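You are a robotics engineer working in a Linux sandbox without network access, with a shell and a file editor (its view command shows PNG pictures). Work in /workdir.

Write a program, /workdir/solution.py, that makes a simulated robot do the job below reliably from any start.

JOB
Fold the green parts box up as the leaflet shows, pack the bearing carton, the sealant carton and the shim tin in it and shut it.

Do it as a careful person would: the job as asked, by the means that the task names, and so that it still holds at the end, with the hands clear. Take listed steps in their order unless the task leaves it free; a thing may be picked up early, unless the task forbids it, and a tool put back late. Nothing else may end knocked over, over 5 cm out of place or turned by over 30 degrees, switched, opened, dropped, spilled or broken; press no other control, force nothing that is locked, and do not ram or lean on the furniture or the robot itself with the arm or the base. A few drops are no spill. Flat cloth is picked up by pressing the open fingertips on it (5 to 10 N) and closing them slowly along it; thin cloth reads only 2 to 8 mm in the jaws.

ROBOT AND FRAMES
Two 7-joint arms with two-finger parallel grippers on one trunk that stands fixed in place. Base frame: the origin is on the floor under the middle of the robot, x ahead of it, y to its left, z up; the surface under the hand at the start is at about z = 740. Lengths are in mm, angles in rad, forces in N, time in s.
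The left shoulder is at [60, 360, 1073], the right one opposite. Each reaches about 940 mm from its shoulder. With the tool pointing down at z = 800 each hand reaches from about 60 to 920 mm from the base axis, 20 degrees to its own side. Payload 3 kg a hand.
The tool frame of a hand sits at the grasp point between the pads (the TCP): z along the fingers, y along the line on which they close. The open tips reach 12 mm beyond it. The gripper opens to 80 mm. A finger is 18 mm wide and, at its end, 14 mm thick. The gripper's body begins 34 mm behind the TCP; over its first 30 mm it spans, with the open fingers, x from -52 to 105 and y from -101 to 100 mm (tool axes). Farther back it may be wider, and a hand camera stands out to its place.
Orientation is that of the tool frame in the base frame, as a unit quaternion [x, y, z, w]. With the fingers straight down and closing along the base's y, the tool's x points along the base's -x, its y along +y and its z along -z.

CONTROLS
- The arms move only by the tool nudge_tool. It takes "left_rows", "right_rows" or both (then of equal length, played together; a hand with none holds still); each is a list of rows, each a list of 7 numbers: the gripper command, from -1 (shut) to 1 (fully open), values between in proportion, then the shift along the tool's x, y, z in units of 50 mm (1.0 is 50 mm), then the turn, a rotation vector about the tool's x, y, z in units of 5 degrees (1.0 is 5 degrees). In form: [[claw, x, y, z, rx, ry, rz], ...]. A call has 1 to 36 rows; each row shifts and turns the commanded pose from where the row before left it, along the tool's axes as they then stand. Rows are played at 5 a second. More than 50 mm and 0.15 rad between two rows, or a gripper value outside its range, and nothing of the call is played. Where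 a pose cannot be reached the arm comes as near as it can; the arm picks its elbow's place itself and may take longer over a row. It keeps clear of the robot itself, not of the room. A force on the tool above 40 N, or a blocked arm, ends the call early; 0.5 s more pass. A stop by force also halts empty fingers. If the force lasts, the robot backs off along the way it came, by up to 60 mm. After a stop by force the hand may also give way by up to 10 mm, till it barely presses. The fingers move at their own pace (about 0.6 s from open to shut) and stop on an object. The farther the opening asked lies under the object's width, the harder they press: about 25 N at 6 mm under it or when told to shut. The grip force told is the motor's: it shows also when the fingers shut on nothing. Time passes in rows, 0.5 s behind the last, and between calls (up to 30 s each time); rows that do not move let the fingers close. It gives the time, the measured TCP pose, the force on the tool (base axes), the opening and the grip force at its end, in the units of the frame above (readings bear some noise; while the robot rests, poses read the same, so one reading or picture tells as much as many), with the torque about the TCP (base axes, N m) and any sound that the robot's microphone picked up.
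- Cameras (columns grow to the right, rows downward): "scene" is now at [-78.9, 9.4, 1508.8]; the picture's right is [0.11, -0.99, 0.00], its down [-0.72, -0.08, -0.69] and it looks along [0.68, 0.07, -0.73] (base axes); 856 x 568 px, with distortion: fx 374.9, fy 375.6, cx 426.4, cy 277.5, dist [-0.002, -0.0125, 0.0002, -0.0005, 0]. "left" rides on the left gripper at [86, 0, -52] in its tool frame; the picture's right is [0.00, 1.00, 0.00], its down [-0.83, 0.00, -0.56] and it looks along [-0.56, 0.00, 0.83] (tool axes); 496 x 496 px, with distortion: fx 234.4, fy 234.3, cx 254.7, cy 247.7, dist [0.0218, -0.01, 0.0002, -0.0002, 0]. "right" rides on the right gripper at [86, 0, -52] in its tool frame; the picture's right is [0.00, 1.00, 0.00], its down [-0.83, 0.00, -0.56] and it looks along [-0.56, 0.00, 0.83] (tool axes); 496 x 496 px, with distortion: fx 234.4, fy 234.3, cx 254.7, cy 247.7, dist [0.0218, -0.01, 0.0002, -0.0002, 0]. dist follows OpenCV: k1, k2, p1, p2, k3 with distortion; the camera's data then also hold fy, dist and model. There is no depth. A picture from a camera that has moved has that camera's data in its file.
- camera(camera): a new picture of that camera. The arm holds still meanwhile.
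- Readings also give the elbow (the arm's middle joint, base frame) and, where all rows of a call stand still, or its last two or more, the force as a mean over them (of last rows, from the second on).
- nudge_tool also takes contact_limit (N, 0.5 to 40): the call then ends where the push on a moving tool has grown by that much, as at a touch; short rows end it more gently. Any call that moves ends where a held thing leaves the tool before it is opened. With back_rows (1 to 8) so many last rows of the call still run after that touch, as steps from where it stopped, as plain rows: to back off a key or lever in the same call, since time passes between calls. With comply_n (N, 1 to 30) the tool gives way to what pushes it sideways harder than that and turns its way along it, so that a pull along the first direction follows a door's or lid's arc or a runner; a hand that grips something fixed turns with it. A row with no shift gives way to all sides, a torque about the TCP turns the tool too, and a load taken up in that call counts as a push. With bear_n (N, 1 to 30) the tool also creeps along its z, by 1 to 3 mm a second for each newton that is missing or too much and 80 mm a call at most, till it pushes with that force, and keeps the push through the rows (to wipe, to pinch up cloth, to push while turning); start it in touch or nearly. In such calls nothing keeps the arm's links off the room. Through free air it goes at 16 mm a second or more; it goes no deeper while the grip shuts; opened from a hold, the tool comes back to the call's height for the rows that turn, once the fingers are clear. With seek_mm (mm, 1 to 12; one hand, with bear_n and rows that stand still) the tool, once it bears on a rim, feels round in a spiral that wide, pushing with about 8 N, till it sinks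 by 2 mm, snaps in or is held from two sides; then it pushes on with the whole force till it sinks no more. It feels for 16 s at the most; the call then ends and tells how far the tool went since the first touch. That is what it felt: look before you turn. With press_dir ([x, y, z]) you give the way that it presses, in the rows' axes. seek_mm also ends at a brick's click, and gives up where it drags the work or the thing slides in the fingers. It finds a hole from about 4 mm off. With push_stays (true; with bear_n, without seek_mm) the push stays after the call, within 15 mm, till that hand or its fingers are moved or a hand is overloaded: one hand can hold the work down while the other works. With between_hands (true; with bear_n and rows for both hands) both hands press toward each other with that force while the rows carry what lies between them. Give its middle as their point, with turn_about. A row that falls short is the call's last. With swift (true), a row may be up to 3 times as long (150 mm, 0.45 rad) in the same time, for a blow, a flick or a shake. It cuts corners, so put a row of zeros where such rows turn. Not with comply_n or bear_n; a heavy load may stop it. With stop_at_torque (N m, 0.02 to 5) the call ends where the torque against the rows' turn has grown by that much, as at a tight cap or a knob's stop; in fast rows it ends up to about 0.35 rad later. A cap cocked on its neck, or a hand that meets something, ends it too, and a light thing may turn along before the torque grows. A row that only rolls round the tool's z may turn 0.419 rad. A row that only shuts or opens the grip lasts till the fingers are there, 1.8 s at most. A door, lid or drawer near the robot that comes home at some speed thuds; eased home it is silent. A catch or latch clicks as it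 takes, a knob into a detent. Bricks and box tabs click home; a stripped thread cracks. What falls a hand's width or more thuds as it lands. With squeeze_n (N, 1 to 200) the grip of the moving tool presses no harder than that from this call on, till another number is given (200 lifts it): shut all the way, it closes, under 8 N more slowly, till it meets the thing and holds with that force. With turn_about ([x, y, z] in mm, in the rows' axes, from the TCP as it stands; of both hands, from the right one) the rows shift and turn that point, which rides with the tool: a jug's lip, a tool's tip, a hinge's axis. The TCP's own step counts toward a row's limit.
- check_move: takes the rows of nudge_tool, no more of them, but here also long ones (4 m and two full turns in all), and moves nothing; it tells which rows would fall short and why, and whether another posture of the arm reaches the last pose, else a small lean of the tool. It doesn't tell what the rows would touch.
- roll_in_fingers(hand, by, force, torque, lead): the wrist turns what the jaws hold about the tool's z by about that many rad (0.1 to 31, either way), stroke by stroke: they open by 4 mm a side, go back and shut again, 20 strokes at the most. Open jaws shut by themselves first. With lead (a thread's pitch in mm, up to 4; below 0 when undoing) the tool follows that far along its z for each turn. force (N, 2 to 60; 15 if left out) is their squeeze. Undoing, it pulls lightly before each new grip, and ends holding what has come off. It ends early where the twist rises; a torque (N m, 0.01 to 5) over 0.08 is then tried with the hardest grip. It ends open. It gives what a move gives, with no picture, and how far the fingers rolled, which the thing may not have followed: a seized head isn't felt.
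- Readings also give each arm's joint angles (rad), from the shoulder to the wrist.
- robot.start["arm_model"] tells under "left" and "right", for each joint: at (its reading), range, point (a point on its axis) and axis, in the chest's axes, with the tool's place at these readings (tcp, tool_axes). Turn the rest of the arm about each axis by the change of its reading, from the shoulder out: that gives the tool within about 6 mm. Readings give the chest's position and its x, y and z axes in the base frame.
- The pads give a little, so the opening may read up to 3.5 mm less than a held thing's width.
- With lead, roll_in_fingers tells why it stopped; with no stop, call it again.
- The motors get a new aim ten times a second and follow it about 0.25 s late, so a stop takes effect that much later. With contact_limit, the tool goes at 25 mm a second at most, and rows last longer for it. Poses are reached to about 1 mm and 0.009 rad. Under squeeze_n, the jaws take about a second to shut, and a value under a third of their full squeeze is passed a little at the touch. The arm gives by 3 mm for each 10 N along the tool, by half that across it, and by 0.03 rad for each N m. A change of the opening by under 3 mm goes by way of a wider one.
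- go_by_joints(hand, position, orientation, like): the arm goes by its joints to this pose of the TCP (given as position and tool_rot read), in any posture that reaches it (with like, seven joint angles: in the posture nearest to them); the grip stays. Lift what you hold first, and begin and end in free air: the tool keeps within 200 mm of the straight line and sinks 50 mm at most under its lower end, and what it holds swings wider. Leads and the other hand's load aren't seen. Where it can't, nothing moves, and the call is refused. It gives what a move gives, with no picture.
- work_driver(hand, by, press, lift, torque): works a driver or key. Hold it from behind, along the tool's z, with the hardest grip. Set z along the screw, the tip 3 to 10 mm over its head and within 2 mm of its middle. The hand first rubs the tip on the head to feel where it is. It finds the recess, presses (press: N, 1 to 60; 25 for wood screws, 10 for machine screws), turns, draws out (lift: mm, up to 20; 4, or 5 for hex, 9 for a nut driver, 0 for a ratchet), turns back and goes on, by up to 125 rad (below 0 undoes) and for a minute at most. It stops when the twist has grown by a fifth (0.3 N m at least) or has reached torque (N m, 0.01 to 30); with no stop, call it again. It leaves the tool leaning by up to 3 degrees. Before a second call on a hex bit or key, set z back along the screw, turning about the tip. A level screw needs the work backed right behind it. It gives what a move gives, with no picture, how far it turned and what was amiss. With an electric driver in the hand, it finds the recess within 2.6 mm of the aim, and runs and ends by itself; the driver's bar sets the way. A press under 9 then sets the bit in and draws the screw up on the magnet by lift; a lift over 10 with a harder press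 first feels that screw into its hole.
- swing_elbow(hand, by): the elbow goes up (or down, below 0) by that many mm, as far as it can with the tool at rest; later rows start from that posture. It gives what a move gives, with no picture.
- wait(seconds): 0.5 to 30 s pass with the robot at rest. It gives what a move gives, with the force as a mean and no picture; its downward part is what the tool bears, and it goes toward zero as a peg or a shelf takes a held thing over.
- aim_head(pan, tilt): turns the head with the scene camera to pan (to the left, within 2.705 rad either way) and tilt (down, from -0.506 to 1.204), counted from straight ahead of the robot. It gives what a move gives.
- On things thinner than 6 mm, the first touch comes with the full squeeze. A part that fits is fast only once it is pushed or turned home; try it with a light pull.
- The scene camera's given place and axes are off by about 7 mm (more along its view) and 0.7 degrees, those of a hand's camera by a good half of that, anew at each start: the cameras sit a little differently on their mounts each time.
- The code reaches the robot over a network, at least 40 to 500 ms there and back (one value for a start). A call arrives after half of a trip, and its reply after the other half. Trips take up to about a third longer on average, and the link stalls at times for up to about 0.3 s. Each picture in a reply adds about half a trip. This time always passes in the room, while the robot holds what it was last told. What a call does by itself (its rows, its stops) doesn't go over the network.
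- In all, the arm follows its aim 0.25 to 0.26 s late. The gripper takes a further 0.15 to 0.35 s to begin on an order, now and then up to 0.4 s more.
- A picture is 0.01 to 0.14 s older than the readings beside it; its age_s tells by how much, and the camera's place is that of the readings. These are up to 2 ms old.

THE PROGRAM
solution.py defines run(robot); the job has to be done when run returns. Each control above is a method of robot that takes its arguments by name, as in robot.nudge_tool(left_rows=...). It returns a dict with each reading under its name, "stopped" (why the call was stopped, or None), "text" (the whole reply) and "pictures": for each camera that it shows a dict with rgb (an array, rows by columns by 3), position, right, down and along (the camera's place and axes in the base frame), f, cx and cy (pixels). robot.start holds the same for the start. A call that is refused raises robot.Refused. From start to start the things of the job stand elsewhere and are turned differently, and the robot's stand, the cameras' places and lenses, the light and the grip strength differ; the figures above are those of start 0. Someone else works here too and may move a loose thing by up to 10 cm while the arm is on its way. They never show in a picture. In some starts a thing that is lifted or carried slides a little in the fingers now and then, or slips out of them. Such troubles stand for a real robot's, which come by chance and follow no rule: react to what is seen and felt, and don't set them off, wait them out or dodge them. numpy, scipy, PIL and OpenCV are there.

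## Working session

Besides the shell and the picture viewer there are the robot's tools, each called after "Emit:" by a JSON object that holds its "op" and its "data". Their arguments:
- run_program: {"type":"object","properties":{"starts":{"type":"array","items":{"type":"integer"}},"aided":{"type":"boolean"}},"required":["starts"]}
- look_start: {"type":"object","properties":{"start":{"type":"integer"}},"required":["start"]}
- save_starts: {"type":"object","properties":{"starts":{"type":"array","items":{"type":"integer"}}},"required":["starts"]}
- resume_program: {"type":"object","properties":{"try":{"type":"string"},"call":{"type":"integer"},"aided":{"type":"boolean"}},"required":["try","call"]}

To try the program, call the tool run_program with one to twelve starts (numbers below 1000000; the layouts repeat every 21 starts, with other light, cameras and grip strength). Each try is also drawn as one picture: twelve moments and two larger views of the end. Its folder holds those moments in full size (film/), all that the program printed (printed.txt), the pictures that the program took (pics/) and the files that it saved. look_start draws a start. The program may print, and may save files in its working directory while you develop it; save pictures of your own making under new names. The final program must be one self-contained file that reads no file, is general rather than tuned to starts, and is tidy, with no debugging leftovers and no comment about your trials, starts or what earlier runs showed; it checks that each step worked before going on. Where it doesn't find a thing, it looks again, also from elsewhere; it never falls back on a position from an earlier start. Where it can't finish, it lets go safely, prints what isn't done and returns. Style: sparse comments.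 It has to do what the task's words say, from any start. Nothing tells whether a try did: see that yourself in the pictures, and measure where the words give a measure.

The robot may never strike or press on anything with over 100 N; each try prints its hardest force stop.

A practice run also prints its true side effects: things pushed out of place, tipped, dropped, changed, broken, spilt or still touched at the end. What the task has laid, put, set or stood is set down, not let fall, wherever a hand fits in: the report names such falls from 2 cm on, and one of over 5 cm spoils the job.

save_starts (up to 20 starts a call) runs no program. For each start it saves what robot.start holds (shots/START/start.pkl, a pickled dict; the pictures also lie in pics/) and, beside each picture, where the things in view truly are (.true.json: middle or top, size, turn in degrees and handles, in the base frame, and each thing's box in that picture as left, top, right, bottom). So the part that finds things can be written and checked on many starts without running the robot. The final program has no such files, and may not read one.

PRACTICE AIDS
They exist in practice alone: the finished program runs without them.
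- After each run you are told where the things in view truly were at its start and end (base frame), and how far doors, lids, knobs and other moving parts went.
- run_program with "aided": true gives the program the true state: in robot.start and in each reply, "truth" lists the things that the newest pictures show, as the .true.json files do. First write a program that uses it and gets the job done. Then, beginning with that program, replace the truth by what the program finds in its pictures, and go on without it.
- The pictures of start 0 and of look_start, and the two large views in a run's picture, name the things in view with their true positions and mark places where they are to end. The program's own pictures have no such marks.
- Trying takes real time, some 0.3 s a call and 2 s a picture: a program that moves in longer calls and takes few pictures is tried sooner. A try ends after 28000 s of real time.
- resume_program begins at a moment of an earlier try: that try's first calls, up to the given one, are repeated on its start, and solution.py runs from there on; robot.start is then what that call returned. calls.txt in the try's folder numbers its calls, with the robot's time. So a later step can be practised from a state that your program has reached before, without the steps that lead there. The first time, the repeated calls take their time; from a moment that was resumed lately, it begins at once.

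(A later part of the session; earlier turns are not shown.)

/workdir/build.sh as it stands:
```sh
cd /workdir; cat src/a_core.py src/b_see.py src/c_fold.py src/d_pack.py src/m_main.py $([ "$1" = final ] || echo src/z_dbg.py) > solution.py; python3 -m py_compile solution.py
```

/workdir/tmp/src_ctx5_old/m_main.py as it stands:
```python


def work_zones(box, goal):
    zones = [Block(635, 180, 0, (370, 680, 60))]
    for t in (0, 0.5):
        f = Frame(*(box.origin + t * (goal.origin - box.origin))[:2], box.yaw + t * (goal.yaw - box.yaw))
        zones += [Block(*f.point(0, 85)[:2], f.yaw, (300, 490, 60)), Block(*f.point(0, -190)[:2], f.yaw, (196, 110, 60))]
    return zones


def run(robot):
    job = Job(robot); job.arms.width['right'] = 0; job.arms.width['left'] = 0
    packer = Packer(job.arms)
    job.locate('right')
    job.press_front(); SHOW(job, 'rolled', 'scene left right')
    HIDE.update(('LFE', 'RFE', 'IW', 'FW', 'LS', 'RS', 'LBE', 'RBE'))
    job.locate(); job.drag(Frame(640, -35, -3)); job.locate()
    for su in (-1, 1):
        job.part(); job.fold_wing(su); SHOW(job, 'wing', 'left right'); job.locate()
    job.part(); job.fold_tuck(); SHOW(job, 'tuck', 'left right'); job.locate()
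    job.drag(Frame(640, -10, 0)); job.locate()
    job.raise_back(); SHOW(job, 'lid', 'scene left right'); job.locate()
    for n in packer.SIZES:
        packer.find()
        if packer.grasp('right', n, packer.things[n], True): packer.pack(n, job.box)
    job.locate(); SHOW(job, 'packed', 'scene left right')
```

```bash
cd /workdir && cat src/d_pack.py src/m_main.py; cat src/z_dbg.py
```

```text
class Block(Frame):
    """An upright block on the table: a thing to pack, or something to keep clear of."""

    def __init__(self, x, y, yaw, size, floor=0):
        super().__init__(x, y, yaw)
        self.size, self.floor = vec(*size), floor

    def gap(self, points):
        out = np.abs(self.local(points) - [0, 0, self.floor + self.size[2] / 2]) - self.size / 2
        return (np.linalg.norm(np.maximum(out, 0), axis=1) + np.minimum(out[:, :2].max(axis=1), 0) * (out[:, 2] < 0)).min()

    def rim(self):
        t = np.linspace(-0.5, 0.5, 9)
        return self.origin + self.R.apply(np.array([(a, b, 0.3) for a in t for b in t if max(abs(a), abs(b)) == 0.5]) * self.size)


class Disc(Block):
    def gap(self, points):
        p = self.local(points)
        out = np.stack([np.hypot(p[:, 0], p[:, 1]) - self.size[0] / 2, p[:, 2] - self.floor - self.size[2]], axis=1)
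        return (np.linalg.norm(np.maximum(out, 0), axis=1) + np.minimum(out.max(axis=1), 0)).min()

    def rim(self):
        return self.origin + np.array([(cosd(a), sind(a), 0.6) for a in range(0, 360, 15)]) * self.size / 2


def thing_at(name, x, y, yaw, floor=0):
    return (Disc if name == 'shim tin' else Block)(x, y, yaw, THINGS[name][0], floor)


@cache
def hand_hull(width):
    fingers = [(x, s * (width / 2 + y), z) for x in (-9, 9) for s in (-1, 1) for y, z in ((0, TIP), (14, TIP), (14, -7), (26, -25))]
    body = [(x, y, -34) for x in (-20, 20) for y in np.linspace(-102, 102, 21)] + [(x, y, -34) for x in (-10, 0, 10) for y in (-102, 102)]
    mounts = [(x, y, -46) for x in (-55, -35, 50, 72, 105) for y in (-15, 15)]
    wrist = [(r * cosd(a), r * sind(a), z) for r, z in ((50, -100), (60, -150)) for a in range(0, 360, 30)]
    return np.array(fingers + body + mounts + wrist, float)


def in_reach(hand, p, R, spare=4):
    """Whether the arm is long enough for this pose and the wrist has the travel for it."""
    axis = R.apply(UP)
    d = np.append(SHOULDER[hand], 1073) - (p - 207 * axis)
    along = d @ axis
    yaw, lean = yaw_and_lean(hand, R)
    roll = wrap(yaw - np.degrees(np.arctan2(-d[1], -d[0])) - (45 if hand == 'right' else -45))
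    cramped = np.linalg.norm(lean) > 23 and np.linalg.norm(p[:2] - SHOULDER[hand]) < 690
    return np.hypot(along, np.linalg.norm(d - along * axis) - 88) < 719 - spare and abs(roll) < 154 and not cramped


class Packer:
    """Finds and moves the three things."""
    BERTHS = {'sealant carton': (40, 1), 'bearing carton': (-29, 31), 'shim tin': (-29, -35)}
    STANDS = {'sealant carton': (612, -228, 90), 'bearing carton': (696, -240, 0), 'shim tin': (792, -240, 0)}
    TIP_HEIGHT = 8

    def __init__(self, arms, eyes, room):
        self.arms, self.eyes, self.room = arms, eyes, room
        self.things, self.fixed, self.tray, self.held = {}, [], None, None
        self.margin = 3

    def in_tray(self, p):
        return self.tray is not None and np.abs(self.tray.local(p)[:2]).max() < 88

    def sight(self, view, name, least=0.72):
        likeness, x, y, yaw = find_thing(view, name)
        floor = 3 * self.in_tray(vec(x, y, TABLE))
        if floor:
            likeness, x, y, yaw = find_thing(view, name, floor)
        if likeness > least:
            self.things[name] = thing_at(name, x, y, yaw, floor)
        return likeness > least

    def find(self):
        """Look for all three things, from one place after another."""
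        missing = list(THINGS)
        spots = [(640, -140, 1000), (500, -130, 1000), (750, -140, 1000), (560, -260, 1020)]
        if self.tray:
            spots.insert(1, self.tray.point(15, -60, 230))
        else:
            spots.insert(3, (700, 20, 1000))
        views = []
        for spot in spots:
            self.arms.retire('right', vec(*spot))
            views += self.eyes.views('right')
            missing = [name for name in missing if not self.sight(views[-1], name)]
            if not missing:
                return
        views += self.eyes.views('scene')
        for name in missing:
            if not any(self.sight(view, name, least) for least in (0.62, 0.52) for view in views):
                raise Trouble(f'the {name} was not found')

    def clear_of(self, name, hull):
        cell = np.clip((hull[:, :2] - BENCH[0, 0, :2]) / 4, 0, vec(*self.room.shape) - 1).astype(int)
        return self.room[cell[:, 0], cell[:, 1]].min() > 16 and all(t.gap(hull) > self.margin for t in self.others(name))

    def others(self, name):
        return [t for n, t in self.things.items() if n != name] + self.fixed

    def grasp(self, hand, name, thing, upright=False):
        """The best grasp (position, orientation, opening), or None. Far things are taken with the hand leant back."""
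        length, width, _ = thing.size
        step = 15 if name == 'shim tin' else 90 if length == width else 180
        slack = 6 if name == 'shim tin' else length / 2 - 14
        home = inward(hand, thing.origin)[:2]
        stances = [(0, 0, 0)] if upright else list(product((0, 10, 20, 28, 35, 40, 45, 48), (0, 5, 9), (0, slack / 2, slack)))
        options = []
        for yaw, twist in product(thing.yaw + np.arange(0, 360, step), (0, -10, 10, -18, 18) if step == 90 and not upright else (0,)):
            yaw += twist
            x, y = vec(cosd(yaw), sind(yaw)), vec(-sind(yaw), cosd(yaw))
            x, y = x * np.sign(x @ home), y * np.sign(y @ home)
            for (lean, side, off), spare, rise in product(stances, (24,) if twist else (24, 12), (0, 4) if thing.floor else (0,)):
                cost = lean + 4 * (side + abs(twist)) + off / 3 + (24 - spare) * 2 + 8 * rise + abs(wrap(yaw - YAW_MID[hand])) / 30
                options.append((cost, yaw, lean * x + side * y, np.append(off * x, thing.floor + rise), width + spare))
        for _, yaw, lean, off, opening in sorted(options, key=lambda o: o[0]):
            R = attitude(yaw, lean)
            p = thing.origin + off + UP * (4 + tip_drop(R, opening) if lean.any() else TIP + self.TIP_HEIGHT)
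            if in_reach(hand, p, R):
                hull = p + R.apply(hand_hull(opening))
                if hull[:, 2].min() > TABLE + 3.5 and self.clear_of(name, hull):
                    return p, R, opening

    def holds(self, hand, name):
        return THINGS[name][0][1] - 13 < self.arms.opening(hand) < THINGS[name][0][1] + 4

    def take(self, hand, name, upright=False):
        """Take the thing after a close look at it; the hand's pose, or None if it has moved or slipped."""
        arms = self.arms
        for attempt in range(2):
            thought = self.things[name]
            grasp = self.grasp(hand, name, thought, upright)
            if not grasp:
                return None
            arms.fly({hand: (grasp[0] + 65 * UP, grasp[1], 80)})
            if not self.sight(self.eyes.views(hand)[0], name, 0.6):
                # Glare may hide the colours, so it is looked at from farther back as well.
                arms.shift(hand, 70 * UP + 60 * inward(hand, grasp[0]), free=True)
                if not self.sight(self.eyes.views(hand)[0], name, 0.6):
                    return None
            if np.linalg.norm(self.things[name].origin - thought.origin) < 15:
                break
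        else:
            return None
        grasp = self.grasp(hand, name, self.things[name], upright)
        if not grasp:
            return None
        p, R, opening = grasp
        arms.fly({hand: (p + (65 if self.in_tray(p) else 24) * UP, R, opening)}, 70)
        if not arms.go(hand, p, step=4, contact_limit=6):
            # A thing that leans on the tray stops the palm early, but may lie between the pads all the same.
            self.margin = min(self.margin + 2, 7)
            arms.shift(hand, 1.5 * UP)
        if arms.aim[hand][0][2] < p[2] + 30:
            arms.grip(hand, 0)
            if self.holds(hand, name):
                self.held, self.margin = (hand, name), 3
                return np.append(p[:2], arms.aim[hand][0][2]), R
        self.release(hand, opening)

    def release(self, hand, opening):
        self.held = None
        self.arms.grip(hand, opening)
        self.arms.shift(hand, 75 * UP, free=True)

    def bring(self, hand, name, path):
        """Carry the held thing along the path and set it down at its end; False if it was lost on the way."""
        arms, (p, R) = self.arms, path[-1]
        for goal in path[:-1] + [(p + 14 * UP, R)]:
            for _ in range(2):
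                if arms.play({hand: [goal]}, step=20, free=True) or not self.holds(hand, name):
                    break
            if not self.holds(hand, name):
                self.release(hand, 70)
                return False
        arms.touch(hand, -17 * UP, 2.5)
        self.release(hand, THINGS[name][0][1] + 9)
        return True

    def astray(self, name, x, y, yaw):
        """How far this is from the thing's own stand beside the work."""
        x0, y0, yaw0 = self.STANDS[name]
        return np.hypot(x - x0, y - y0) + abs(wrap(yaw - yaw0, 0, 180 if name == 'sealant carton' else 90)) / 2 * (name != 'shim tin')

    def stand(self, hand, name, grasp, zones):
        """Where to put a thing out of the zones, or at least in easy reach: (cost, the thing there, the hand's pose) or None."""
        thing, others = self.things[name], self.others(name)
        span = 180 if name == 'sealant carton' else 90
        spins = {0} if name == 'shim tin' else {wrap(-thing.yaw, 0, span), wrap(90 - thing.yaw, 0, span), 0}
        options = sorted((self.astray(name, x, y, thing.yaw + spin), x, y, spin) for x, y, spin in product(range(612, 850, 12), range(-264, 100, 12), spins))
        for avoided, room in ((zones, 30), (zones, 16), (zones[:1], 25)):
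            for cost, x, y, spin in options:
                to = thing_at(name, x, y, thing.yaw + spin)
                rim = to.rim()
                if rim[:, 0].min() < 590 or rim[:, 1].min() < -296 or any(z.gap(rim) < 8 for z in avoided) or any(t.gap(rim) < room for t in others):
                    continue
                p, R = to.point(*thing.local(grasp[0])), turn(UP, spin) * grasp[1]
                if in_reach(hand, p, R) and self.clear_of(name, p + R.apply(hand_hull(thing.size[1] + 9))) and self.grasp('right', name, to, True):
                    return cost, to, (p, R)

    def awkward(self, names, zones=()):
        """Those of the things that lie in the zones or where the right hand can't take them upright."""
        return [n for n in names if any(z.gap(self.things[n].rim()) < 0 for z in zones) or not self.grasp('right', n, self.things[n], True)]

    def next_move(self, pending, zones, depth):
        """(hand, name) for the first of so many moves after which nothing is pending, or None."""
        names, moves = pending(), []
        for name in names if len(names) == depth else THINGS if len(names) < depth else ():
            thing = self.things[name]
            for hand in () if self.in_tray(thing.origin) else HANDS[::-1]:
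                grasp = self.grasp(hand, name, thing)
                stand = grasp and self.stand(hand, name, grasp, zones)
                if stand and (name in names or stand[0] + 15 < self.astray(name, *thing.origin[:2], thing.yaw)):
                    moves.append((stand[0], name, hand, stand[1]))
                    break
        for _, name, hand, to in sorted(moves):
            thing, self.things[name] = self.things[name], to
            works = not pending() or self.next_move(pending, zones, depth - 1)
            self.things[name] = thing
            if works:
                return hand, name

    def make_way(self, pending, zones):
        arms = self.arms
        move = next(filter(None, (self.next_move(pending, zones, depth) for depth in range(1, 6))), None)
        if not move:
            raise Trouble(f'the {pending()[0]} lies where it cannot be moved')
        hand, name = move
        if hand == 'left':
            arms.retire('right', vec(520, -330, 1000))
        grasp = self.take(hand, name)
        if grasp:
            p, R = (self.stand(hand, name, grasp, zones) or [grasp])[-1]
            self.bring(hand, name, [q[:2] for q in arms.flight(hand, p + 30 * UP, R, 0, p[2] - TABLE - TIP + 30)] + [(p, R)])
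        if hand == 'left':
            arms.retire('left', vec(520, 330, 1000))

    def clear(self, zones):
        """Make room for folding; the first zone is the blank itself."""
        for _ in range(12):
            self.find()
            if not self.awkward(THINGS, zones):
                return
            try:
                self.make_way(lambda: self.awkward(THINGS, zones), zones)
            except Miss:
                self.back_off()
        raise Trouble('no room could be made for folding')

    def back_off(self):
        if self.held:
            hand, name = self.held
            self.arms.touch(hand, (TABLE + TIP + 3 - self.arms.aim[hand][0][2]) * UP, 2.5)
            self.release(hand, THINGS[name][0][1] + 12)

    def packed(self, name):
        return np.abs(self.tray.local(self.things[name].rim())[:, :2]).max() < 92

    def berth(self, name):
        """The hand's pose for setting the thing down in the tray, at its own place or the nearest free one."""
        inside = [t for n, t in self.things.items() if n != name and self.in_tray(t.origin)]
        places = sorted(product(range(-68, 69, 3), repeat=2), key=lambda q: np.hypot(*(vec(*q) - self.BERTHS[name])))
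        for limit, yaw, (u, v) in product((76, 82), (90, 0), places):
            p, R = self.tray.point(u, v, 3 + TIP + self.TIP_HEIGHT), self.tray.tool(yaw)
            rim, fingers = thing_at(name, *p[:2], self.tray.yaw + yaw, 3).rim(), p + R.apply(hand_hull(THINGS[name][0][1] + 9)[:16])
            if np.abs(self.tray.local(rim)[:, :2]).max() < limit and np.abs(self.tray.local(fingers)[:, :2]).max() < 89:
                if all(t.gap(np.concatenate([rim, fingers])) > 2 for t in inside):
                    return p, R
        raise Trouble(f'there is no room left for the {name}')

    def put_in(self, name):
        """True if the thing was set down in the tray."""
        p, R = self.berth(name)
        grasp = self.take('right', name, True)
        if not grasp:
            return False
        level = grasp[0][2] - self.things[name].floor
        far = self.tray.local(grasp[0])[1] < -175 and name != 'sealant carton'
        path = [(grasp[0], 28 if far else 69, grasp[1]), (p, 69, R), (p, 3, R)]
        if not self.in_tray(grasp[0]):
            path.insert(1, (self.tray.point(self.tray.local(p)[0], -112 - THINGS[name][0][0] / 2), 69, R))
        return self.bring('right', name, [(np.append(q[:2], level + height), Q) for q, height, Q in path])

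    def pack(self, box):
        self.tray = box
        walls = [(0, -93, 186, 10), (0, 93, 186, 4), (-92, 0, 4, 190), (92, 0, 4, 190)]
        self.fixed = [Block(*box.point(u, v)[:2], box.yaw, (du, dv, 58 if v < 0 else 54)) for u, v, du, dv in walls]
        self.arms.retire('left', vec(520, 380, 1020))
        set_down = set()
        for _ in range(14):
            self.find()
            # A thing that has slipped into the tray is taken up again and set down, where the fingers fit.
            names = [n for n in THINGS if not self.packed(n) or not (n in set_down or self.awkward([n]))]
            if not names:
                return
            name = max(names, key=self.packed)
            try:
                if not self.awkward([name]) and self.put_in(name):
                    set_down.add(name)
                elif self.awkward([name]) and not self.packed(name):
                    self.make_way(lambda: self.awkward([name]), [Block(*box.point(0, 130)[:2], box.yaw, (250, 510, 60))])
            except Miss:
                self.back_off()
        raise Trouble(f'the {name} could not be packed')


def work_zones(box):
    """What the blank and the hands sweep over while it is slid, folded and pulled."""
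    zones = []
    for f in (box, between(box, BLANK_PLACE, 0.5)):
        zones += [Block(*f.point(0, 85)[:2], f.yaw, (300, 490, 60)), Block(*f.point(0, -190)[:2], f.yaw, (196, 110, 60))]
    return zones + [Block(635, 180, 0, (370, 680, 60))]


def run(robot):
    arms, eyes = Arms(robot), Eyes(robot)
    folder, packer = Folder(arms, eyes), None
    to_do = ['fold the box', 'pack it', 'shut it']
    try:
        views = folder.find_blank()
        packer = Packer(arms, eyes, room_map(views, folder.box))
        arms.retire('left', vec(560, 380, 1000))
        packer.clear(work_zones(folder.box))
        folder.look()
        folder.fold()
        to_do.pop(0)
        packer.pack(folder.box)
        to_do.pop(0)
        folder.look()
        folder.shut()
        print('The box is folded, packed and shut.')
    except (Trouble, Miss, robot.Refused) as trouble:
        if packer:
            packer.back_off()
        folder.back_off()
        print(f"Not done: {', '.join(to_do)} ({str(trouble) or 'a move fell short'}).")


np.set_printoptions(precision=1, suppress=True, linewidth=200)
import json, pickle, traceback
DBG = {'truth': {}, 'n': 0}
import builtins
def print(*a, **k):
    with open('dbg.txt', 'a') as f: builtins.print(*a, **k, file=f)
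    if a and str(a[0]).startswith(('Not done', 'The box')): builtins.print(*a)
ABBR = {'front': 'front wall', 'top': 'wall top', 'inner': 'inner wall', 'back': 'back wall', 'lid': 'lid', 'flap': 'lid flap'}
for _s, _n in ((-1, 'left'), (1, 'right')):
    ABBR.update({('side', _s): _n + ' side', ('wing', _s): _n + ' lid wing', ('ear', _s, 1): _n + ' back ear', ('ear', _s, -1): _n + ' front ear'})
ab = lambda n: ''.join(w[0] for w in n.split()).upper()


def _note(self, r, old=Arms.note):
    old(self, r)
    open('log.txt', 'a').write(json.dumps({k: (v if isinstance(v, (str, float, int, type(None))) else list(v)) for k, v in r.items() if k not in ('pictures', 'truth', 'chest axes')}) + '\n')
    known = ('stops so far', 't:', 'left_', 'right_', 'chest', 'head', 'left joints', 'right joints')
    for l in r['text'].split('\n'):
        if not l.startswith(known) and 'as much as was asked' not in l and 'held thing' not in l: print('  ! t%.0f' % r['t'], l[:150])
Arms.note = _note


def _views(self, *cams):
    out = []
    for c in cams:
        r = self.robot.camera(camera=c)
        DBG['truth'].update({x['name'].replace('green parts box ', ''): x for x in r.get('truth', [])})
        out.append(View(c, r['pictures'][c], self.mounts[c]))
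    DBG['views'] = DBG.get('views', [])[-5:] + out
    return out
Eyes.views = _views


def _refine(self, views, *a, old=BoxFinder.refine, **k):
    before = self.state.copy()
    q = old(self, views, *a, **k)
    DBG['q'] = q; DBG['last'] = views
    return q
BoxFinder.refine = _refine


def REPORT(self, tag, before):
    T, f = DBG['truth'], self.fit
    b = T.get('green parts box')
    DBG['n'] += 1
    pickle.dump(dict(tag=tag, before=before, after=f.state.copy(), truth=dict(T), views=[(v.camera, {**v.picture, 'rgb': cv2.imencode('.png', v.picture['rgb'])[1]}, v.mount.copy()) for v in DBG['last']]), open('look%02d.pkl' % DBG['n'], 'wb'))
    s = ' '.join(f"{ab(ABBR[n])}={f[n]:.0f}" + (f"/{T[ABBR[n]]['now']:.0f}" if ABBR[n] in T else '') for n in Card.NAMES[1:]
                 if n in tag or (n == 'back' and 'lid' in tag) or (ABBR[n] in T and abs(T[ABBR[n]]['now'] - f[n]) > 4))
    print('t%.0f L%d q%.2f' % (self.arms.reply['t'], DBG['n'], DBG['q']), f.state[:3], 'err', f.state[:3] - [*b['centre'][:2], b['yaw']] if b else '', s)


def _look(self, *creases, old=Folder.look):
    DBG['truth'] = {}; before = self.fit.state.copy()
    try:
        old(self, *creases)
    except Trouble:
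        print('  LOOK FAILED')
        raise
    finally:
        REPORT(self, creases, before)
Folder.look = _look


def _find_blank(self, old=Folder.find_blank):
    try:
        return old(self)
    finally:
        REPORT(self, (), self.fit.state.copy()); print('  mounts', *[np.round(m, 2).tolist() for m in list(self.eyes.mounts.values())[:2]])
Folder.find_blank = _find_blank


def _sight(self, view, name, *a, old=Packer.sight):
    ok = old(self, view, name, *a)
    T = DBG['truth'].get(name)
    if not ok: print('  unseen', name, '%.2f' % find_thing(view, name)[0], T and T['centre'])
    elif T:
        t = self.things[name]; e = np.append(t.origin[:2] - T['centre'][:2], wrap(t.yaw - T['yaw'], 0, 90) * (name != 'shim tin'))
        if np.abs(e).max() > 4: print('  off', name, e)
    return ok
Packer.sight = _sight


def _take(self, hand, name, *a, old=Packer.take):
    g = old(self, hand, name, *a)
    print('t%.0f take' % self.arms.reply['t'], name[:4], hand, g and '%s lean %s' % (g[0], yaw_and_lean(hand, g[1])[1]), '%.1f' % self.arms.opening(hand))
    return g
Packer.take = _take


def _bring(self, hand, name, path, old=Packer.bring):
    ok = old(self, hand, name, path); print('  brought', ok, path[-1][0]); return ok
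Packer.bring = _bring


def _bear(self, hand, pusher, path, force, old=Folder.bear_along):
    try:
        old(self, hand, pusher, path, force)
    finally:
        pass
Folder.bear_along = _bear


def _miss(self, *a):
    print('  MISS', [(f.name, f.lineno) for f in traceback.extract_stack()[-5:-1]])
Miss.__init__ = _miss


def _lean(self, hand, force, old=Arms.lean_on):
    old(self, hand, force); print('  lean %.0f z%.1f w%.1f' % (self.force(hand)[2], self.pose(hand)[0][2], self.opening(hand)), self.clicks, end='')
Arms.lean_on = _lean


def SHOW(job, tag='', cams='scene'):
    DBG['truth'] = {}
    job.eyes.views(*cams.split()); T = DBG['truth']
    b = T.get('green parts box', {})
    print(tag, FORCE(job, 'left'), FORCE(job, 'right'), *[int(x) for x in b.get('centre', [])], b.get('yaw'), b.get('tilt') or '', ' '.join(f"{ab(n)}={t['now']:.1f}" for n, t in T.items() if ab(n) in ('BW', 'L', 'LF', 'LLW', 'RLW')))


def FORCE(job, h):
    return job.box.R.inv().apply(job.arms.force(h))


def _pinit(self, *a, old=Packer.__init__):
    old(self, *a); DBG['packer'] = self
Packer.__init__ = _pinit


def _report(self, tag, before, old=REPORT):
    old(self, tag, before)
    P = DBG.get('packer')
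    json.dump(dict(t=self.arms.reply['t'], state=self.fit.state.tolist(), mounts={k: v.tolist() for k, v in self.eyes.mounts.items()}, clicks=self.arms.clicks,
                   things={n: [*t.origin[:2], t.yaw, t.floor] for n, t in (P.things if P else {}).items()}), open('state%02d.json' % DBG['n'], 'w'), default=float)
REPORT = _report


def ANG(job, tag, names, cams='scene', hand='right'):
    DBG['truth'] = {}
    job.eyes.views(*cams.split()); T = DBG['truth']
    print(tag, FORCE(job, hand), 'w%.1f' % job.arms.opening(hand), ' '.join(f"{ab(n)}={t['now']:.0f}" for n, t in T.items() if ab(n) in names.split()))
```

```bash
cd /workdir && grep -B6 -A4 MISS runs/060_start45/dbg.txt; sh build.sh final && wc solution.py && grep -nE "open\(|pickle|json|truth|print\(" solution.py; cp solution.py bak/solution_final_061.py; python3 -m pyflakes solution.py 2>&1 | head
```

```text
t302 L6 q0.93 [638.9 130.6   3.3] err [-0.1  1.6  0.3] LBE=82/82 RBE=82/83
t364 L7 q0.93 [639.4 130.9   3.3] err [-0.6  0.9  0.3] LFE=83/84 RFE=83/83
t410 L8 q0.91 [639.5 130.8   3.3] err [-0.5  0.8  0.3] FW=37/38
  lean 16 z765.0 w9.3 0  lean 26 z764.6 w9.3 0  lean 29 z762.8 w9.3 0  ! t466 heard: click, click
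  lean 18 z762.8 w16.6 2  lean 27 z762.1 w16.6 2  lean 34 z761.6 w16.6 2  lean 33 z761.6 w16.6 2t504 L9 q0.95 [637.8 131.    3.3] err [-0.2  1.   0.3] IW=91/90
t529 L10 q0.94 [639.8 -33.4  -2.5] err [-0.2  0.6  0.5] 
  MISS [('lift_flap', 718), ('heave', 704), ('_bear', 1451), ('bear_along', 709)]
t579 L11 q0.94 [639.6 -33.1  -2.5] err [-0.4  0.9  0.5] LLW=0/0
t643 L12 q0.92 [656.5 -35.9   1.1] err [-0.5  1.1  0.1] LLW=87/88
t705 L13 q0.91 [666.6 -32.9   4.3] err [-0.4  1.1  0.3] RLW=91/90
t726 L14 q0.90 [639.  -34.4  -2.6] err [-0.   0.6  0.4] 
 1352  8786 68737 solution.py
1347:        print('The box is folded, packed and shut.')
1352:        print(f"Not done: {', '.join(to_do)} ({str(trouble) or 'a move fell short'}).")
python3.13: No module named pyflakes
```

Emit:
{"op": "run_program", "data": {"starts": [20,54,55,56,57,58,59,60,61,62,63,64]}}

```text
start 20: the program ran to its end; ended at 1075 s after 429 calls; force stops 0; side effects: none; picture: runs/061_start20/film.png
truly, at the start (base frame, mm): green parts box middle [674.0, 250.0, 741.0], turned 27.0 degrees; bearing carton middle [595.0, 23.0, 749.0], turned 60.0 degrees; green parts box inside top [673.0, 252.0, 743.0], turned 27.0 degrees; sealant carton middle [658.0, -127.0, 750.0], turned -56.0 degrees; shim tin middle [859.0, -6.0, 749.0], turned -66.0 degrees; green parts box left back ear middle [513.0, 305.0, 741.0], turned to 0.0 degrees (shut 90.0, open 0.0); green parts box left lid wing middle [466.0, 419.0, 741.0], turned to 0.0 degrees (shut 90.0, open 0.0); green parts box left side middle [569.0, 196.0, 741.0], turned to 0.0 degrees (shut 90.0, open 0.0); green parts box back wall middle [618.0, 360.0, 741.0], turned to -0.0 degrees (shut 90.0, open 0.0); green parts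 box lid middle [564.0, 465.0, 741.0], turned to -0.0 degrees (shut 90.0, open 0.0); green parts box left front ear middle [625.0, 87.0, 741.0], turned to -0.0 degrees (shut 90.0, open 0.0); green parts box lid flap middle [512.0, 566.0, 741.0], turned to 0.0 degrees (shut 90.0, open 0.0); green parts box inner wall middle [758.0, 88.0, 741.0], turned to -0.0 degrees (shut 90.0, open 0.0); selector rail middle [576.0, -425.0, 759.0], turned -90.0 degrees; selector rail middle [620.0, -425.0, 759.0], turned -90.0 degrees; green parts box right back ear middle [723.0, 413.0, 741.0], turned to 0.0 degrees (shut 90.0, open 0.0)
truly, at the end (base frame, mm): green parts box wall top middle [646.0, -129.0, 795.0], turned to 83.6 degrees (shut 90.0, open 0.0); green parts box left lid wing middle [560.0, -30.0, 771.0], turned to 89.1 degrees (shut 90.0, open 0.0); green parts box left side middle [556.0, -34.0, 768.0], turned to 89.5 degrees (shut 90.0, open 0.0); green parts box left back ear middle [586.0, 59.0, 768.0], turned to 89.6 degrees (shut 90.0, open 0.0); green parts box inner wall middle [646.0, -125.0, 769.0], turned to 95.5 degrees (shut 90.0, open 0.0); green parts box front wall middle [646.0, -132.0, 768.0], turned to 89.5 degrees (shut 90.0, open 0.0); green parts box lid flap middle [646.0, -121.0, 768.0], turned to 86.1 degrees (shut 90.0, open 0.0); green parts box lid middle [647.0, -29.0, 792.0], turned to 93.7 degrees (shut 90.0, open 0.0); green parts box back wall middle [649.0, 62.0, 768.0], turned to 87.7 degrees (shut 90.0, open 0.0); green parts box right side middle [739.0, -37.0, 768.0], turned to 89.5 degrees (shut 90.0, open 0.0); selector rail middle [576.0, -425.0, 759.0], turned -90.0 degrees; selector rail middle [620.0, -425.0, 759.0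], turned -90.0 degrees; selector rail middle [664.0, -425.0, 759.0], turned -90.0 degrees
truly, parts that move: green parts box left back ear turns from 90 (shut) to 0 (open) degrees: 0 at the start, -27.9 to 141.2 on the way, 89.6 at the end; green parts box left lid wing turns from 90 (shut) to 0 (open) degrees: 0 at the start, 0 to 151 on the way, 89.1 at the end; green parts box left side turns from 90 (shut) to 0 (open) degrees: 0 at the start, 0 to 146.8 on the way, 89.5 at the end; green parts box back wall turns from 90 (shut) to 0 (open) degrees: -0 at the start, -1.4 to 90.5 on the way, 87.7 at the end; green parts box lid turns from 90 (shut) to 0 (open) degrees: -0 at the start, -0.4 to 93.7 on the way, 93.7 at the end; green parts box left front ear turns from 90 (shut) to 0 (open) degrees: -0 at the start, -27.9 to 141.9 on the way, 89.6 at the end; green parts box lid flap turns from 90 (shut) to 0 (open) degrees: 0 at the start, 0 to 112.8 on the way, 86.1 at the end; green parts box inner wall turns from 90 (shut) to 0 (open) degrees: -0 at the start, -0.4 to 121.6 on the way, 95.5 at the end
The box is folded, packed and shut.

start 54: the program ran to its end; ended at 1038 s after 397 calls; force stops 0; side effects: none; picture: runs/061_start54/film.png
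truly, at the start (base frame, mm): green parts box middle [747.0, 283.0, 741.0], turned -5.0 degrees; bearing carton middle [616.0, -78.0, 749.0], turned -137.0 degrees; green parts box inside top [748.0, 285.0, 743.0], turned -5.0 degrees; sealant carton middle [755.0, -84.0, 750.0], turned -136.0 degrees; shim tin middle [756.0, 32.0, 749.0], turned 44.0 degrees; green parts box left side middle [630.0, 293.0, 741.0], turned to 0.0 degrees (shut 90.0, open 0.0); green parts box left front ear middle [620.0, 171.0, 741.0], turned to -0.0 degrees (shut 90.0, open 0.0); green parts box left back ear middle [640.0, 415.0, 741.0], turned to 0.0 degrees (shut 90.0, open 0.0); green parts box front wall middle [737.0, 161.0, 741.0], turned to -0.0 degrees (shut 90.0, open 0.0); selector rail middle [576.0, -425.0, 759.0], turned -90.0 degrees; green parts box wall top middle [735.0, 131.0, 741.0], turned to -0.0 degrees (shut 90.0, open 0.0); green parts box inner wall middle [733.0, 102.0, 741.0], turned to -0.0 degrees (shut 90.0, open 0.0); selector rail middle [620.0, -425.0, 759.0], turned -90.0 degrees; green parts box back wall middle [757.0, 406.0, 741.0], turned to -0.0 degrees (shut 90.0, open 0.0)
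truly, at the end (base frame, mm): green parts box wall top middle [634.0, -131.0, 795.0], turned to 85.6 degrees (shut 90.0, open 0.0); green parts box left lid wing middle [552.0, -29.0, 773.0], turned to 88.6 degrees (shut 90.0, open 0.0); green parts box left side middle [547.0, -33.0, 768.0], turned to 89.3 degrees (shut 90.0, open 0.0); green parts box left back ear middle [582.0, 59.0, 768.0], turned to 89.5 degrees (shut 90.0, open 0.0); green parts box lid flap middle [634.0, -123.0, 771.0], turned to 87.1 degrees (shut 90.0, open 0.0); green parts box inner wall middle [634.0, -127.0, 769.0], turned to 93.6 degrees (shut 90.0, open 0.0); green parts box front wall middle [634.0, -134.0, 768.0], turned to 89.5 degrees (shut 90.0, open 0.0); green parts box lid middle [639.0, -31.0, 794.0], turned to 92.7 degrees (shut 90.0, open 0.0); green parts box back wall middle [644.0, 60.0, 768.0], turned to 87.6 degrees (shut 90.0, open 0.0); green parts box right side middle [731.0, -42.0, 768.0], turned to 89.3 degrees (shut 90.0, open 0.0); selector rail middle [576.0, -425.0, 759.0], turned -90.0 degrees; selector rail middle [620.0, -425.0, 759.0], turned -90.0 degrees; selector rail middle [664.0, -425.0, 759.0], turned -90.0 degrees
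truly, parts that move: green parts box left side turns from 90 (shut) to 0 (open) degrees: 0 at the start, 0 to 147.5 on the way, 89.3 at the end; green parts box left front ear turns from 90 (shut) to 0 (open) degrees: -0 at the start, -29.4 to 144.6 on the way, 89.6 at the end; green parts box left back ear turns from 90 (shut) to 0 (open) degrees: 0 at the start, -30.6 to 147.3 on the way, 89.5 at the end; green parts box front wall turns from 90 (shut) to 0 (open) degrees: -0 at the start, -0 to 91 on the way, 89.5 at the end; green parts box wall top turns from 90 (shut) to 0 (open) degrees: -0 at the start, -0.4 to 89.3 on the way, 85.6 at the end; green parts box inner wall turns from 90 (shut) to 0 (open) degrees: -0 at the start, -0.1 to 120.3 on the way, 93.6 at the end; green parts box back wall turns from 90 (shut) to 0 (open) degrees: -0 at the start, -1.1 to 90.5 on the way, 87.6 at the end; green parts box left lid wing turns from 90 (shut) to 0 (open) degrees: 0 at the start, 0 to 150.4 on the way, 88.6 at the end
The box is folded, packed and shut.

start 55: the program ran to its end; ended at 984 s after 415 calls; force stops 1, the hardest at 40 N; side effects: none; picture: runs/061_start55/film.png
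truly, at the start (base frame, mm): green parts box middle [700.0, 177.0, 741.0], turned 13.0 degrees; bearing carton middle [737.0, -258.0, 749.0], turned 177.0 degrees; green parts box inside top [700.0, 178.0, 743.0], turned 13.0 degrees; sealant carton middle [842.0, -138.0, 750.0], turned 157.0 degrees; shim tin middle [639.0, -94.0, 749.0], turned -170.0 degrees; green parts box left back ear middle [557.0, 269.0, 741.0], turned to 0.0 degrees (shut 90.0, open 0.0); green parts box left side middle [585.0, 150.0, 741.0], turned to 0.0 degrees (shut 90.0, open 0.0); green parts box back wall middle [672.0, 297.0, 741.0], turned to -0.0 degrees (shut 90.0, open 0.0); green parts box left lid wing middle [540.0, 391.0, 741.0], turned to 0.0 degrees (shut 90.0, open 0.0); green parts box lid middle [646.0, 412.0, 741.0], turned to 0.0 degrees (shut 90.0, open 0.0); green parts box left front ear middle [613.0, 31.0, 741.0], turned to -0.0 degrees (shut 90.0, open 0.0); green parts box right back ear middle [787.0, 323.0, 741.0], turned to 0.0 degrees (shut 90.0, open 0.0); green parts box front wall middle [728.0, 57.0, 741.0], turned to -0.0 degrees (shut 90.0, open 0.0); green parts box right side middle [815.0, 203.0, 741.0], turned to 0.0 degrees (shut 90.0, open 0.0); green parts box right lid wing middle [750.0, 440.0, 741.0], turned to 0.0 degrees (shut 90.0, open 0.0); green parts box wall top middle [735.0, 28.0, 741.0], turned to -0.0 degrees (shut 90.0, open 0.0)
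truly, at the end (base frame, mm): green parts box wall top middle [636.0, -131.0, 795.0], turned to 84.9 degrees (shut 90.0, open 0.0); green parts box left lid wing middle [552.0, -30.0, 773.0], turned to 88.0 degrees (shut 90.0, open 0.0); green parts box left side middle [548.0, -34.0, 768.0], turned to 89.4 degrees (shut 90.0, open 0.0); green parts box left back ear middle [582.0, 58.0, 768.0], turned to 89.6 degrees (shut 90.0, open 0.0); green parts box lid flap middle [636.0, -123.0, 770.0], turned to 86.8 degrees (shut 90.0, open 0.0); green parts box inner wall middle [636.0, -127.0, 769.0], turned to 94.3 degrees (shut 90.0, open 0.0); green parts box front wall middle [636.0, -135.0, 768.0], turned to 89.5 degrees (shut 90.0, open 0.0); green parts box lid middle [640.0, -31.0, 793.0], turned to 93.0 degrees (shut 90.0, open 0.0); green parts box back wall middle [644.0, 60.0, 768.0], turned to 87.7 degrees (shut 90.0, open 0.0); green parts box right side middle [732.0, -42.0, 768.0], turned to 89.4 degrees (shut 90.0, open 0.0)
truly, parts that move: green parts box left back ear turns from 90 (shut) to 0 (open) degrees: 0 at the start, -26.8 to 143 on the way, 89.6 at the end; green parts box left side turns from 90 (shut) to 0 (open) degrees: 0 at the start, 0 to 145.9 on the way, 89.4 at the end; green parts box back wall turns from 90 (shut) to 0 (open) degrees: -0 at the start, -1.1 to 90.5 on the way, 87.7 at the end; green parts box left lid wing turns from 90 (shut) to 0 (open) degrees: 0 at the start, -0.6 to 146.9 on the way, 88 at the end; green parts box lid turns from 90 (shut) to 0 (open) degrees: 0 at the start, -0.2 to 93 on the way, 93 at the end; green parts box left front ear turns from 90 (shut) to 0 (open) degrees: -0 at the start, -26.8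 to 143.9 on the way, 89.6 at the end; green parts box right back ear turns from 90 (shut) to 0 (open) degrees: 0 at the start, -28.1 to 144.3 on the way, 89.8 at the end; green parts box front wall turns from 90 (shut) to 0 (open) degrees: -0 at the start, -0.1 to 91.8 on the way, 89.5 at the end
The box is folded, packed and shut.

start 56: the program ran to its end; ended at 1109 s after 476 calls; force stops 0; side effects: none; picture: runs/061_start56/film.png
truly, at the start (base frame, mm): green parts box middle [720.0, 140.0, 741.0], turned -7.0 degrees; bearing carton middle [663.0, -193.0, 749.0], turned -168.0 degrees; green parts box inside top [720.0, 142.0, 743.0], turned -7.0 degrees; sealant carton middle [536.0, -19.0, 750.0], turned -93.0 degrees; shim tin middle [793.0, -182.0, 749.0], turned -152.0 degrees; green parts box left back ear middle [617.0, 276.0, 741.0], turned to 0.0 degrees (shut 90.0, open 0.0); green parts box left side middle [602.0, 154.0, 741.0], turned to 0.0 degrees (shut 90.0, open 0.0); green parts box inner wall middle [698.0, -41.0, 741.0], turned to -0.0 degrees (shut 90.0, open 0.0); green parts box wall top middle [701.0, -12.0, 741.0], turned to -0.0 degrees (shut 90.0, open 0.0); green parts box left lid wing middle [642.0, 396.0, 741.0], turned to 0.0 degrees (shut 90.0, open 0.0); green parts box left front ear middle [588.0, 33.0, 741.0], turned to -0.0 degrees (shut 90.0, open 0.0); green parts box front wall middle [705.0, 18.0, 741.0], turned to -0.0 degrees (shut 90.0, open 0.0); green parts box back wall middle [734.0, 263.0, 741.0], turned to -0.0 degrees (shut 90.0, open 0.0); green parts box lid middle [749.0, 380.0, 741.0], turned to 0.0 degrees (shut 90.0, open 0.0); green parts box right front ear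 middle [822.0, 4.0, 741.0], turned to -0.0 degrees (shut 90.0, open 0.0)
truly, at the end (base frame, mm): green parts box wall top middle [645.0, -128.0, 795.0], turned to 82.0 degrees (shut 90.0, open 0.0); green parts box left lid wing middle [558.0, -31.0, 774.0], turned to 88.0 degrees (shut 90.0, open 0.0); green parts box left side middle [554.0, -34.0, 768.0], turned to 89.3 degrees (shut 90.0, open 0.0); green parts box left back ear middle [584.0, 59.0, 768.0], turned to 89.5 degrees (shut 90.0, open 0.0); green parts box lid flap middle [645.0, -120.0, 773.0], turned to 87.4 degrees (shut 90.0, open 0.0); green parts box inner wall middle [645.0, -124.0, 769.0], turned to 97.1 degrees (shut 90.0, open 0.0); green parts box lid middle [646.0, -28.0, 795.0], turned to 92.3 degrees (shut 90.0, open 0.0); green parts box front wall middle [645.0, -132.0, 768.0], turned to 89.5 degrees (shut 90.0, open 0.0); green parts box back wall middle [646.0, 63.0, 768.0], turned to 87.6 degrees (shut 90.0, open 0.0); green parts box right lid wing middle [733.0, -32.0, 774.0], turned to 89.8 degrees (shut 90.0, open 0.0); green parts box right side middle [738.0, -35.0, 768.0], turned to 89.3 degrees (shut 90.0, open 0.0)
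truly, parts that move: green parts box left back ear turns from 90 (shut) to 0 (open) degrees: 0 at the start, -29.8 to 144.3 on the way, 89.5 at the end; green parts box left side turns from 90 (shut) to 0 (open) degrees: 0 at the start, 0 to 147.3 on the way, 89.3 at the end; green parts box inner wall turns from 90 (shut) to 0 (open) degrees: -0 at the start, -0.2 to 122.2 on the way, 97.1 at the end; green parts box wall top turns from 90 (shut) to 0 (open) degrees: -0 at the start, -0.4 to 89.2 on the way, 82 at the end; green parts box left lid wing turns from 90 (shut) to 0 (open) degrees: 0 at the start, 0 to 149.4 on the way, 88 at the end; green parts box left front ear turns from 90 (shut) to 0 (open) degrees: -0 at the start, -29.4 to 141.3 on the way, 89.6 at the end; green parts box front wall turns from 90 (shut) to 0 (open) degrees: -0 at the start, -0 to 91 on the way, 89.5 at the end; green parts box back wall turns from 90 (shut) to 0 (open) degrees: -0 at the start, -1.4 to 90.5 on the way, 87.6 at the end
The box is folded, packed and shut.

start 57: the program ran to its end; ended at 971 s after 383 calls; force stops 0; side effects: none; picture: runs/061_start57/film.png
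truly, at the start (base frame, mm): green parts box middle [719.0, 216.0, 741.0], turned -2.0 degrees; bearing carton middle [764.0, -140.0, 749.0], turned 80.0 degrees; green parts box inside top [719.0, 218.0, 743.0], turned -2.0 degrees; sealant carton middle [882.0, -72.0, 750.0], turned 161.0 degrees; shim tin middle [661.0, -195.0, 749.0], turned -94.0 degrees; green parts box left back ear middle [605.0, 343.0, 741.0], turned to 0.0 degrees (shut 90.0, open 0.0); green parts box left side middle [601.0, 220.0, 741.0], turned to 0.0 degrees (shut 90.0, open 0.0); green parts box left lid wing middle [619.0, 465.0, 741.0], turned to 0.0 degrees (shut 90.0, open 0.0); green parts box back wall middle [723.0, 340.0, 741.0], turned to -0.0 degrees (shut 90.0, open 0.0); green parts box left front ear middle [598.0, 98.0, 741.0], turned to -0.0 degrees (shut 90.0, open 0.0); green parts box lid middle [727.0, 458.0, 741.0], turned to 0.0 degrees (shut 90.0, open 0.0); selector rail middle [576.0, -525.0, 759.0], turned -90.0 degrees; selector rail middle [620.0, -525.0, 759.0], turned -90.0 degrees; selector rail middle [664.0, -525.0, 759.0], turned -90.0 degrees; green parts box front wall middle [715.0, 93.0, 741.0], turned to -0.0 degrees (shut 90.0, open 0.0); green parts box inner wall middle [714.0, 34.0, 741.0], turned to -0.0 degrees (shut 90.0, open 0.0)
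truly, at the end (base frame, mm): green parts box wall top middle [647.0, -130.0, 795.0], turned to 84.5 degrees (shut 90.0, open 0.0); green parts box left lid wing middle [560.0, -32.0, 773.0], turned to 88.0 degrees (shut 90.0, open 0.0); green parts box left side middle [556.0, -36.0, 768.0], turned to 89.3 degrees (shut 90.0, open 0.0); green parts box left back ear middle [587.0, 57.0, 768.0], turned to 89.5 degrees (shut 90.0, open 0.0); green parts box lid flap middle [647.0, -122.0, 771.0], turned to 87.0 degrees (shut 90.0, open 0.0); green parts box inner wall middle [647.0, -126.0, 769.0], turned to 94.7 degrees (shut 90.0, open 0.0); green parts box front wall middle [647.0, -134.0, 768.0], turned to 89.5 degrees (shut 90.0, open 0.0); green parts box lid middle [648.0, -30.0, 794.0], turned to 92.7 degrees (shut 90.0, open 0.0); green parts box back wall middle [649.0, 61.0, 768.0], turned to 87.6 degrees (shut 90.0, open 0.0); green parts box right lid wing middle [735.0, -34.0, 773.0], turned to 88.7 degrees (shut 90.0, open 0.0); green parts box right side middle [740.0, -38.0, 768.0], turned to 89.3 degrees (shut 90.0, open 0.0)
truly, parts that move: green parts box left back ear turns from 90 (shut) to 0 (open) degrees: 0 at the start, -27.9 to 142.7 on the way, 89.5 at the end; green parts box left side turns from 90 (shut) to 0 (open) degrees: 0 at the start, 0 to 146.9 on the way, 89.3 at the end; green parts box left lid wing turns from 90 (shut) to 0 (open) degrees: 0 at the start, 0 to 149 on the way, 88 at the end; green parts box back wall turns from 90 (shut) to 0 (open) degrees: -0 at the start, -1.8 to 90.5 on the way, 87.6 at the end; green parts box left front ear turns from 90 (shut) to 0 (open) degrees: -0 at the start, -27.9 to 143.5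 on the way, 89.6 at the end; green parts box lid turns from 90 (shut) to 0 (open) degrees: 0 at the start, -0.8 to 92.7 on the way, 92.7 at the end; green parts box front wall turns from 90 (shut) to 0 (open) degrees: -0 at the start, -0 to 91.2 on the way, 89.5 at the end; green parts box inner wall turns from 90 (shut) to 0 (open) degrees: -0 at the start, -0.1 to 121.2 on the way, 94.7 at the end
The box is folded, packed and shut.

start 58: the program ran to its end; ended at 965 s after 384 calls; force stops 0; side effects: none; picture: runs/061_start58/film.png
truly, at the start (base frame, mm): green parts box middle [672.0, 168.0, 741.0], turned 15.0 degrees; bearing carton middle [735.0, -124.0, 749.0], turned -14.0 degrees; green parts box inside top [671.0, 170.0, 743.0], turned 15.0 degrees; sealant carton middle [585.0, -222.0, 750.0], turned 135.0 degrees; shim tin middle [887.0, -165.0, 749.0], turned 84.0 degrees; green parts box back wall middle [641.0, 287.0, 741.0], turned to -0.0 degrees (shut 90.0, open 0.0); green parts box left back ear middle [527.0, 257.0, 741.0], turned to 0.0 degrees (shut 90.0, open 0.0); green parts box left side middle [557.0, 138.0, 741.0], turned to 0.0 degrees (shut 90.0, open 0.0); green parts box right back ear middle [755.0, 316.0, 741.0], turned to 0.0 degrees (shut 90.0, open 0.0); green parts box lid middle [611.0, 401.0, 741.0], turned to 0.0 degrees (shut 90.0, open 0.0); green parts box right side middle [786.0, 198.0, 741.0], turned to 0.0 degrees (shut 90.0, open 0.0); green parts box left lid wing middle [506.0, 378.0, 741.0], turned to 0.0 degrees (shut 90.0, open 0.0); green parts box front wall middle [703.0, 49.0, 741.0], turned to -0.0 degrees (shut 90.0, open 0.0); green parts box left front ear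 middle [589.0, 20.0, 741.0], turned to -0.0 degrees (shut 90.0, open 0.0); green parts box wall top middle [710.0, 20.0, 741.0], turned to -0.0 degrees (shut 90.0, open 0.0); green parts box right lid wing middle [714.0, 432.0, 741.0], turned to 0.0 degrees (shut 90.0, open 0.0)
truly, at the end (base frame, mm): green parts box middle [649.0, -33.0, 741.0], turned 0.0 degrees; green parts box wall top middle [648.0, -126.0, 795.0], turned to 84.9 degrees (shut 90.0, open 0.0); green parts box left lid wing middle [561.0, -29.0, 773.0], turned to 88.0 degrees (shut 90.0, open 0.0); green parts box left side middle [557.0, -32.0, 768.0], turned to 89.3 degrees (shut 90.0, open 0.0); green parts box left back ear middle [587.0, 61.0, 768.0], turned to 89.5 degrees (shut 90.0, open 0.0); green parts box lid flap middle [648.0, -118.0, 772.0], turned to 87.2 degrees (shut 90.0, open 0.0); green parts box inner wall middle [648.0, -123.0, 769.0], turned to 94.3 degrees (shut 90.0, open 0.0); green parts box front wall middle [648.0, -130.0, 768.0], turned to 89.5 degrees (shut 90.0, open 0.0); green parts box lid middle [649.0, -26.0, 794.0], turned to 92.5 degrees (shut 90.0, open 0.0); green parts box back wall middle [650.0, 65.0, 768.0], turned to 87.6 degrees (shut 90.0, open 0.0); green parts box right lid wing middle [736.0, -30.0, 773.0], turned to 90.1 degrees (shut 90.0, open 0.0); green parts box right side middle [741.0, -34.0, 768.0], turned to 89.3 degrees (shut 90.0, open 0.0)
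truly, parts that move: green parts box back wall turns from 90 (shut) to 0 (open) degrees: -0 at the start, -1.5 to 90.5 on the way, 87.6 at the end; green parts box left back ear turns from 90 (shut) to 0 (open) degrees: 0 at the start, -28.7 to 145 on the way, 89.5 at the end; green parts box left side turns from 90 (shut) to 0 (open) degrees: 0 at the start, 0 to 147.1 on the way, 89.3 at the end; green parts box right back ear turns from 90 (shut) to 0 (open) degrees: 0 at the start, -27.9 to 142.1 on the way, 89.6 at the end; green parts box lid turns from 90 (shut) to 0 (open) degrees: 0 at the start, -0.5 to 92.5 on the way, 92.5 at the end; green parts box right side turns from 90 (shut) to 0 (open) degrees: 0 at the start, 0 to 146.8 on the way, 89.3 at the end; green parts box left lid wing turns from 90 (shut) to 0 (open) degrees: 0 at the start, 0 to 148.3 on the way, 88 at the end; green parts box front wall turns from 90 (shut) to 0 (open) degrees: -0 at the start, -0 to 91.2 on the way, 89.5 at the end
The box is folded, packed and shut.

start 59: the program ran to its end; ended at 1078 s after 429 calls; force stops 0; side effects: none; picture: runs/061_start59/film.png
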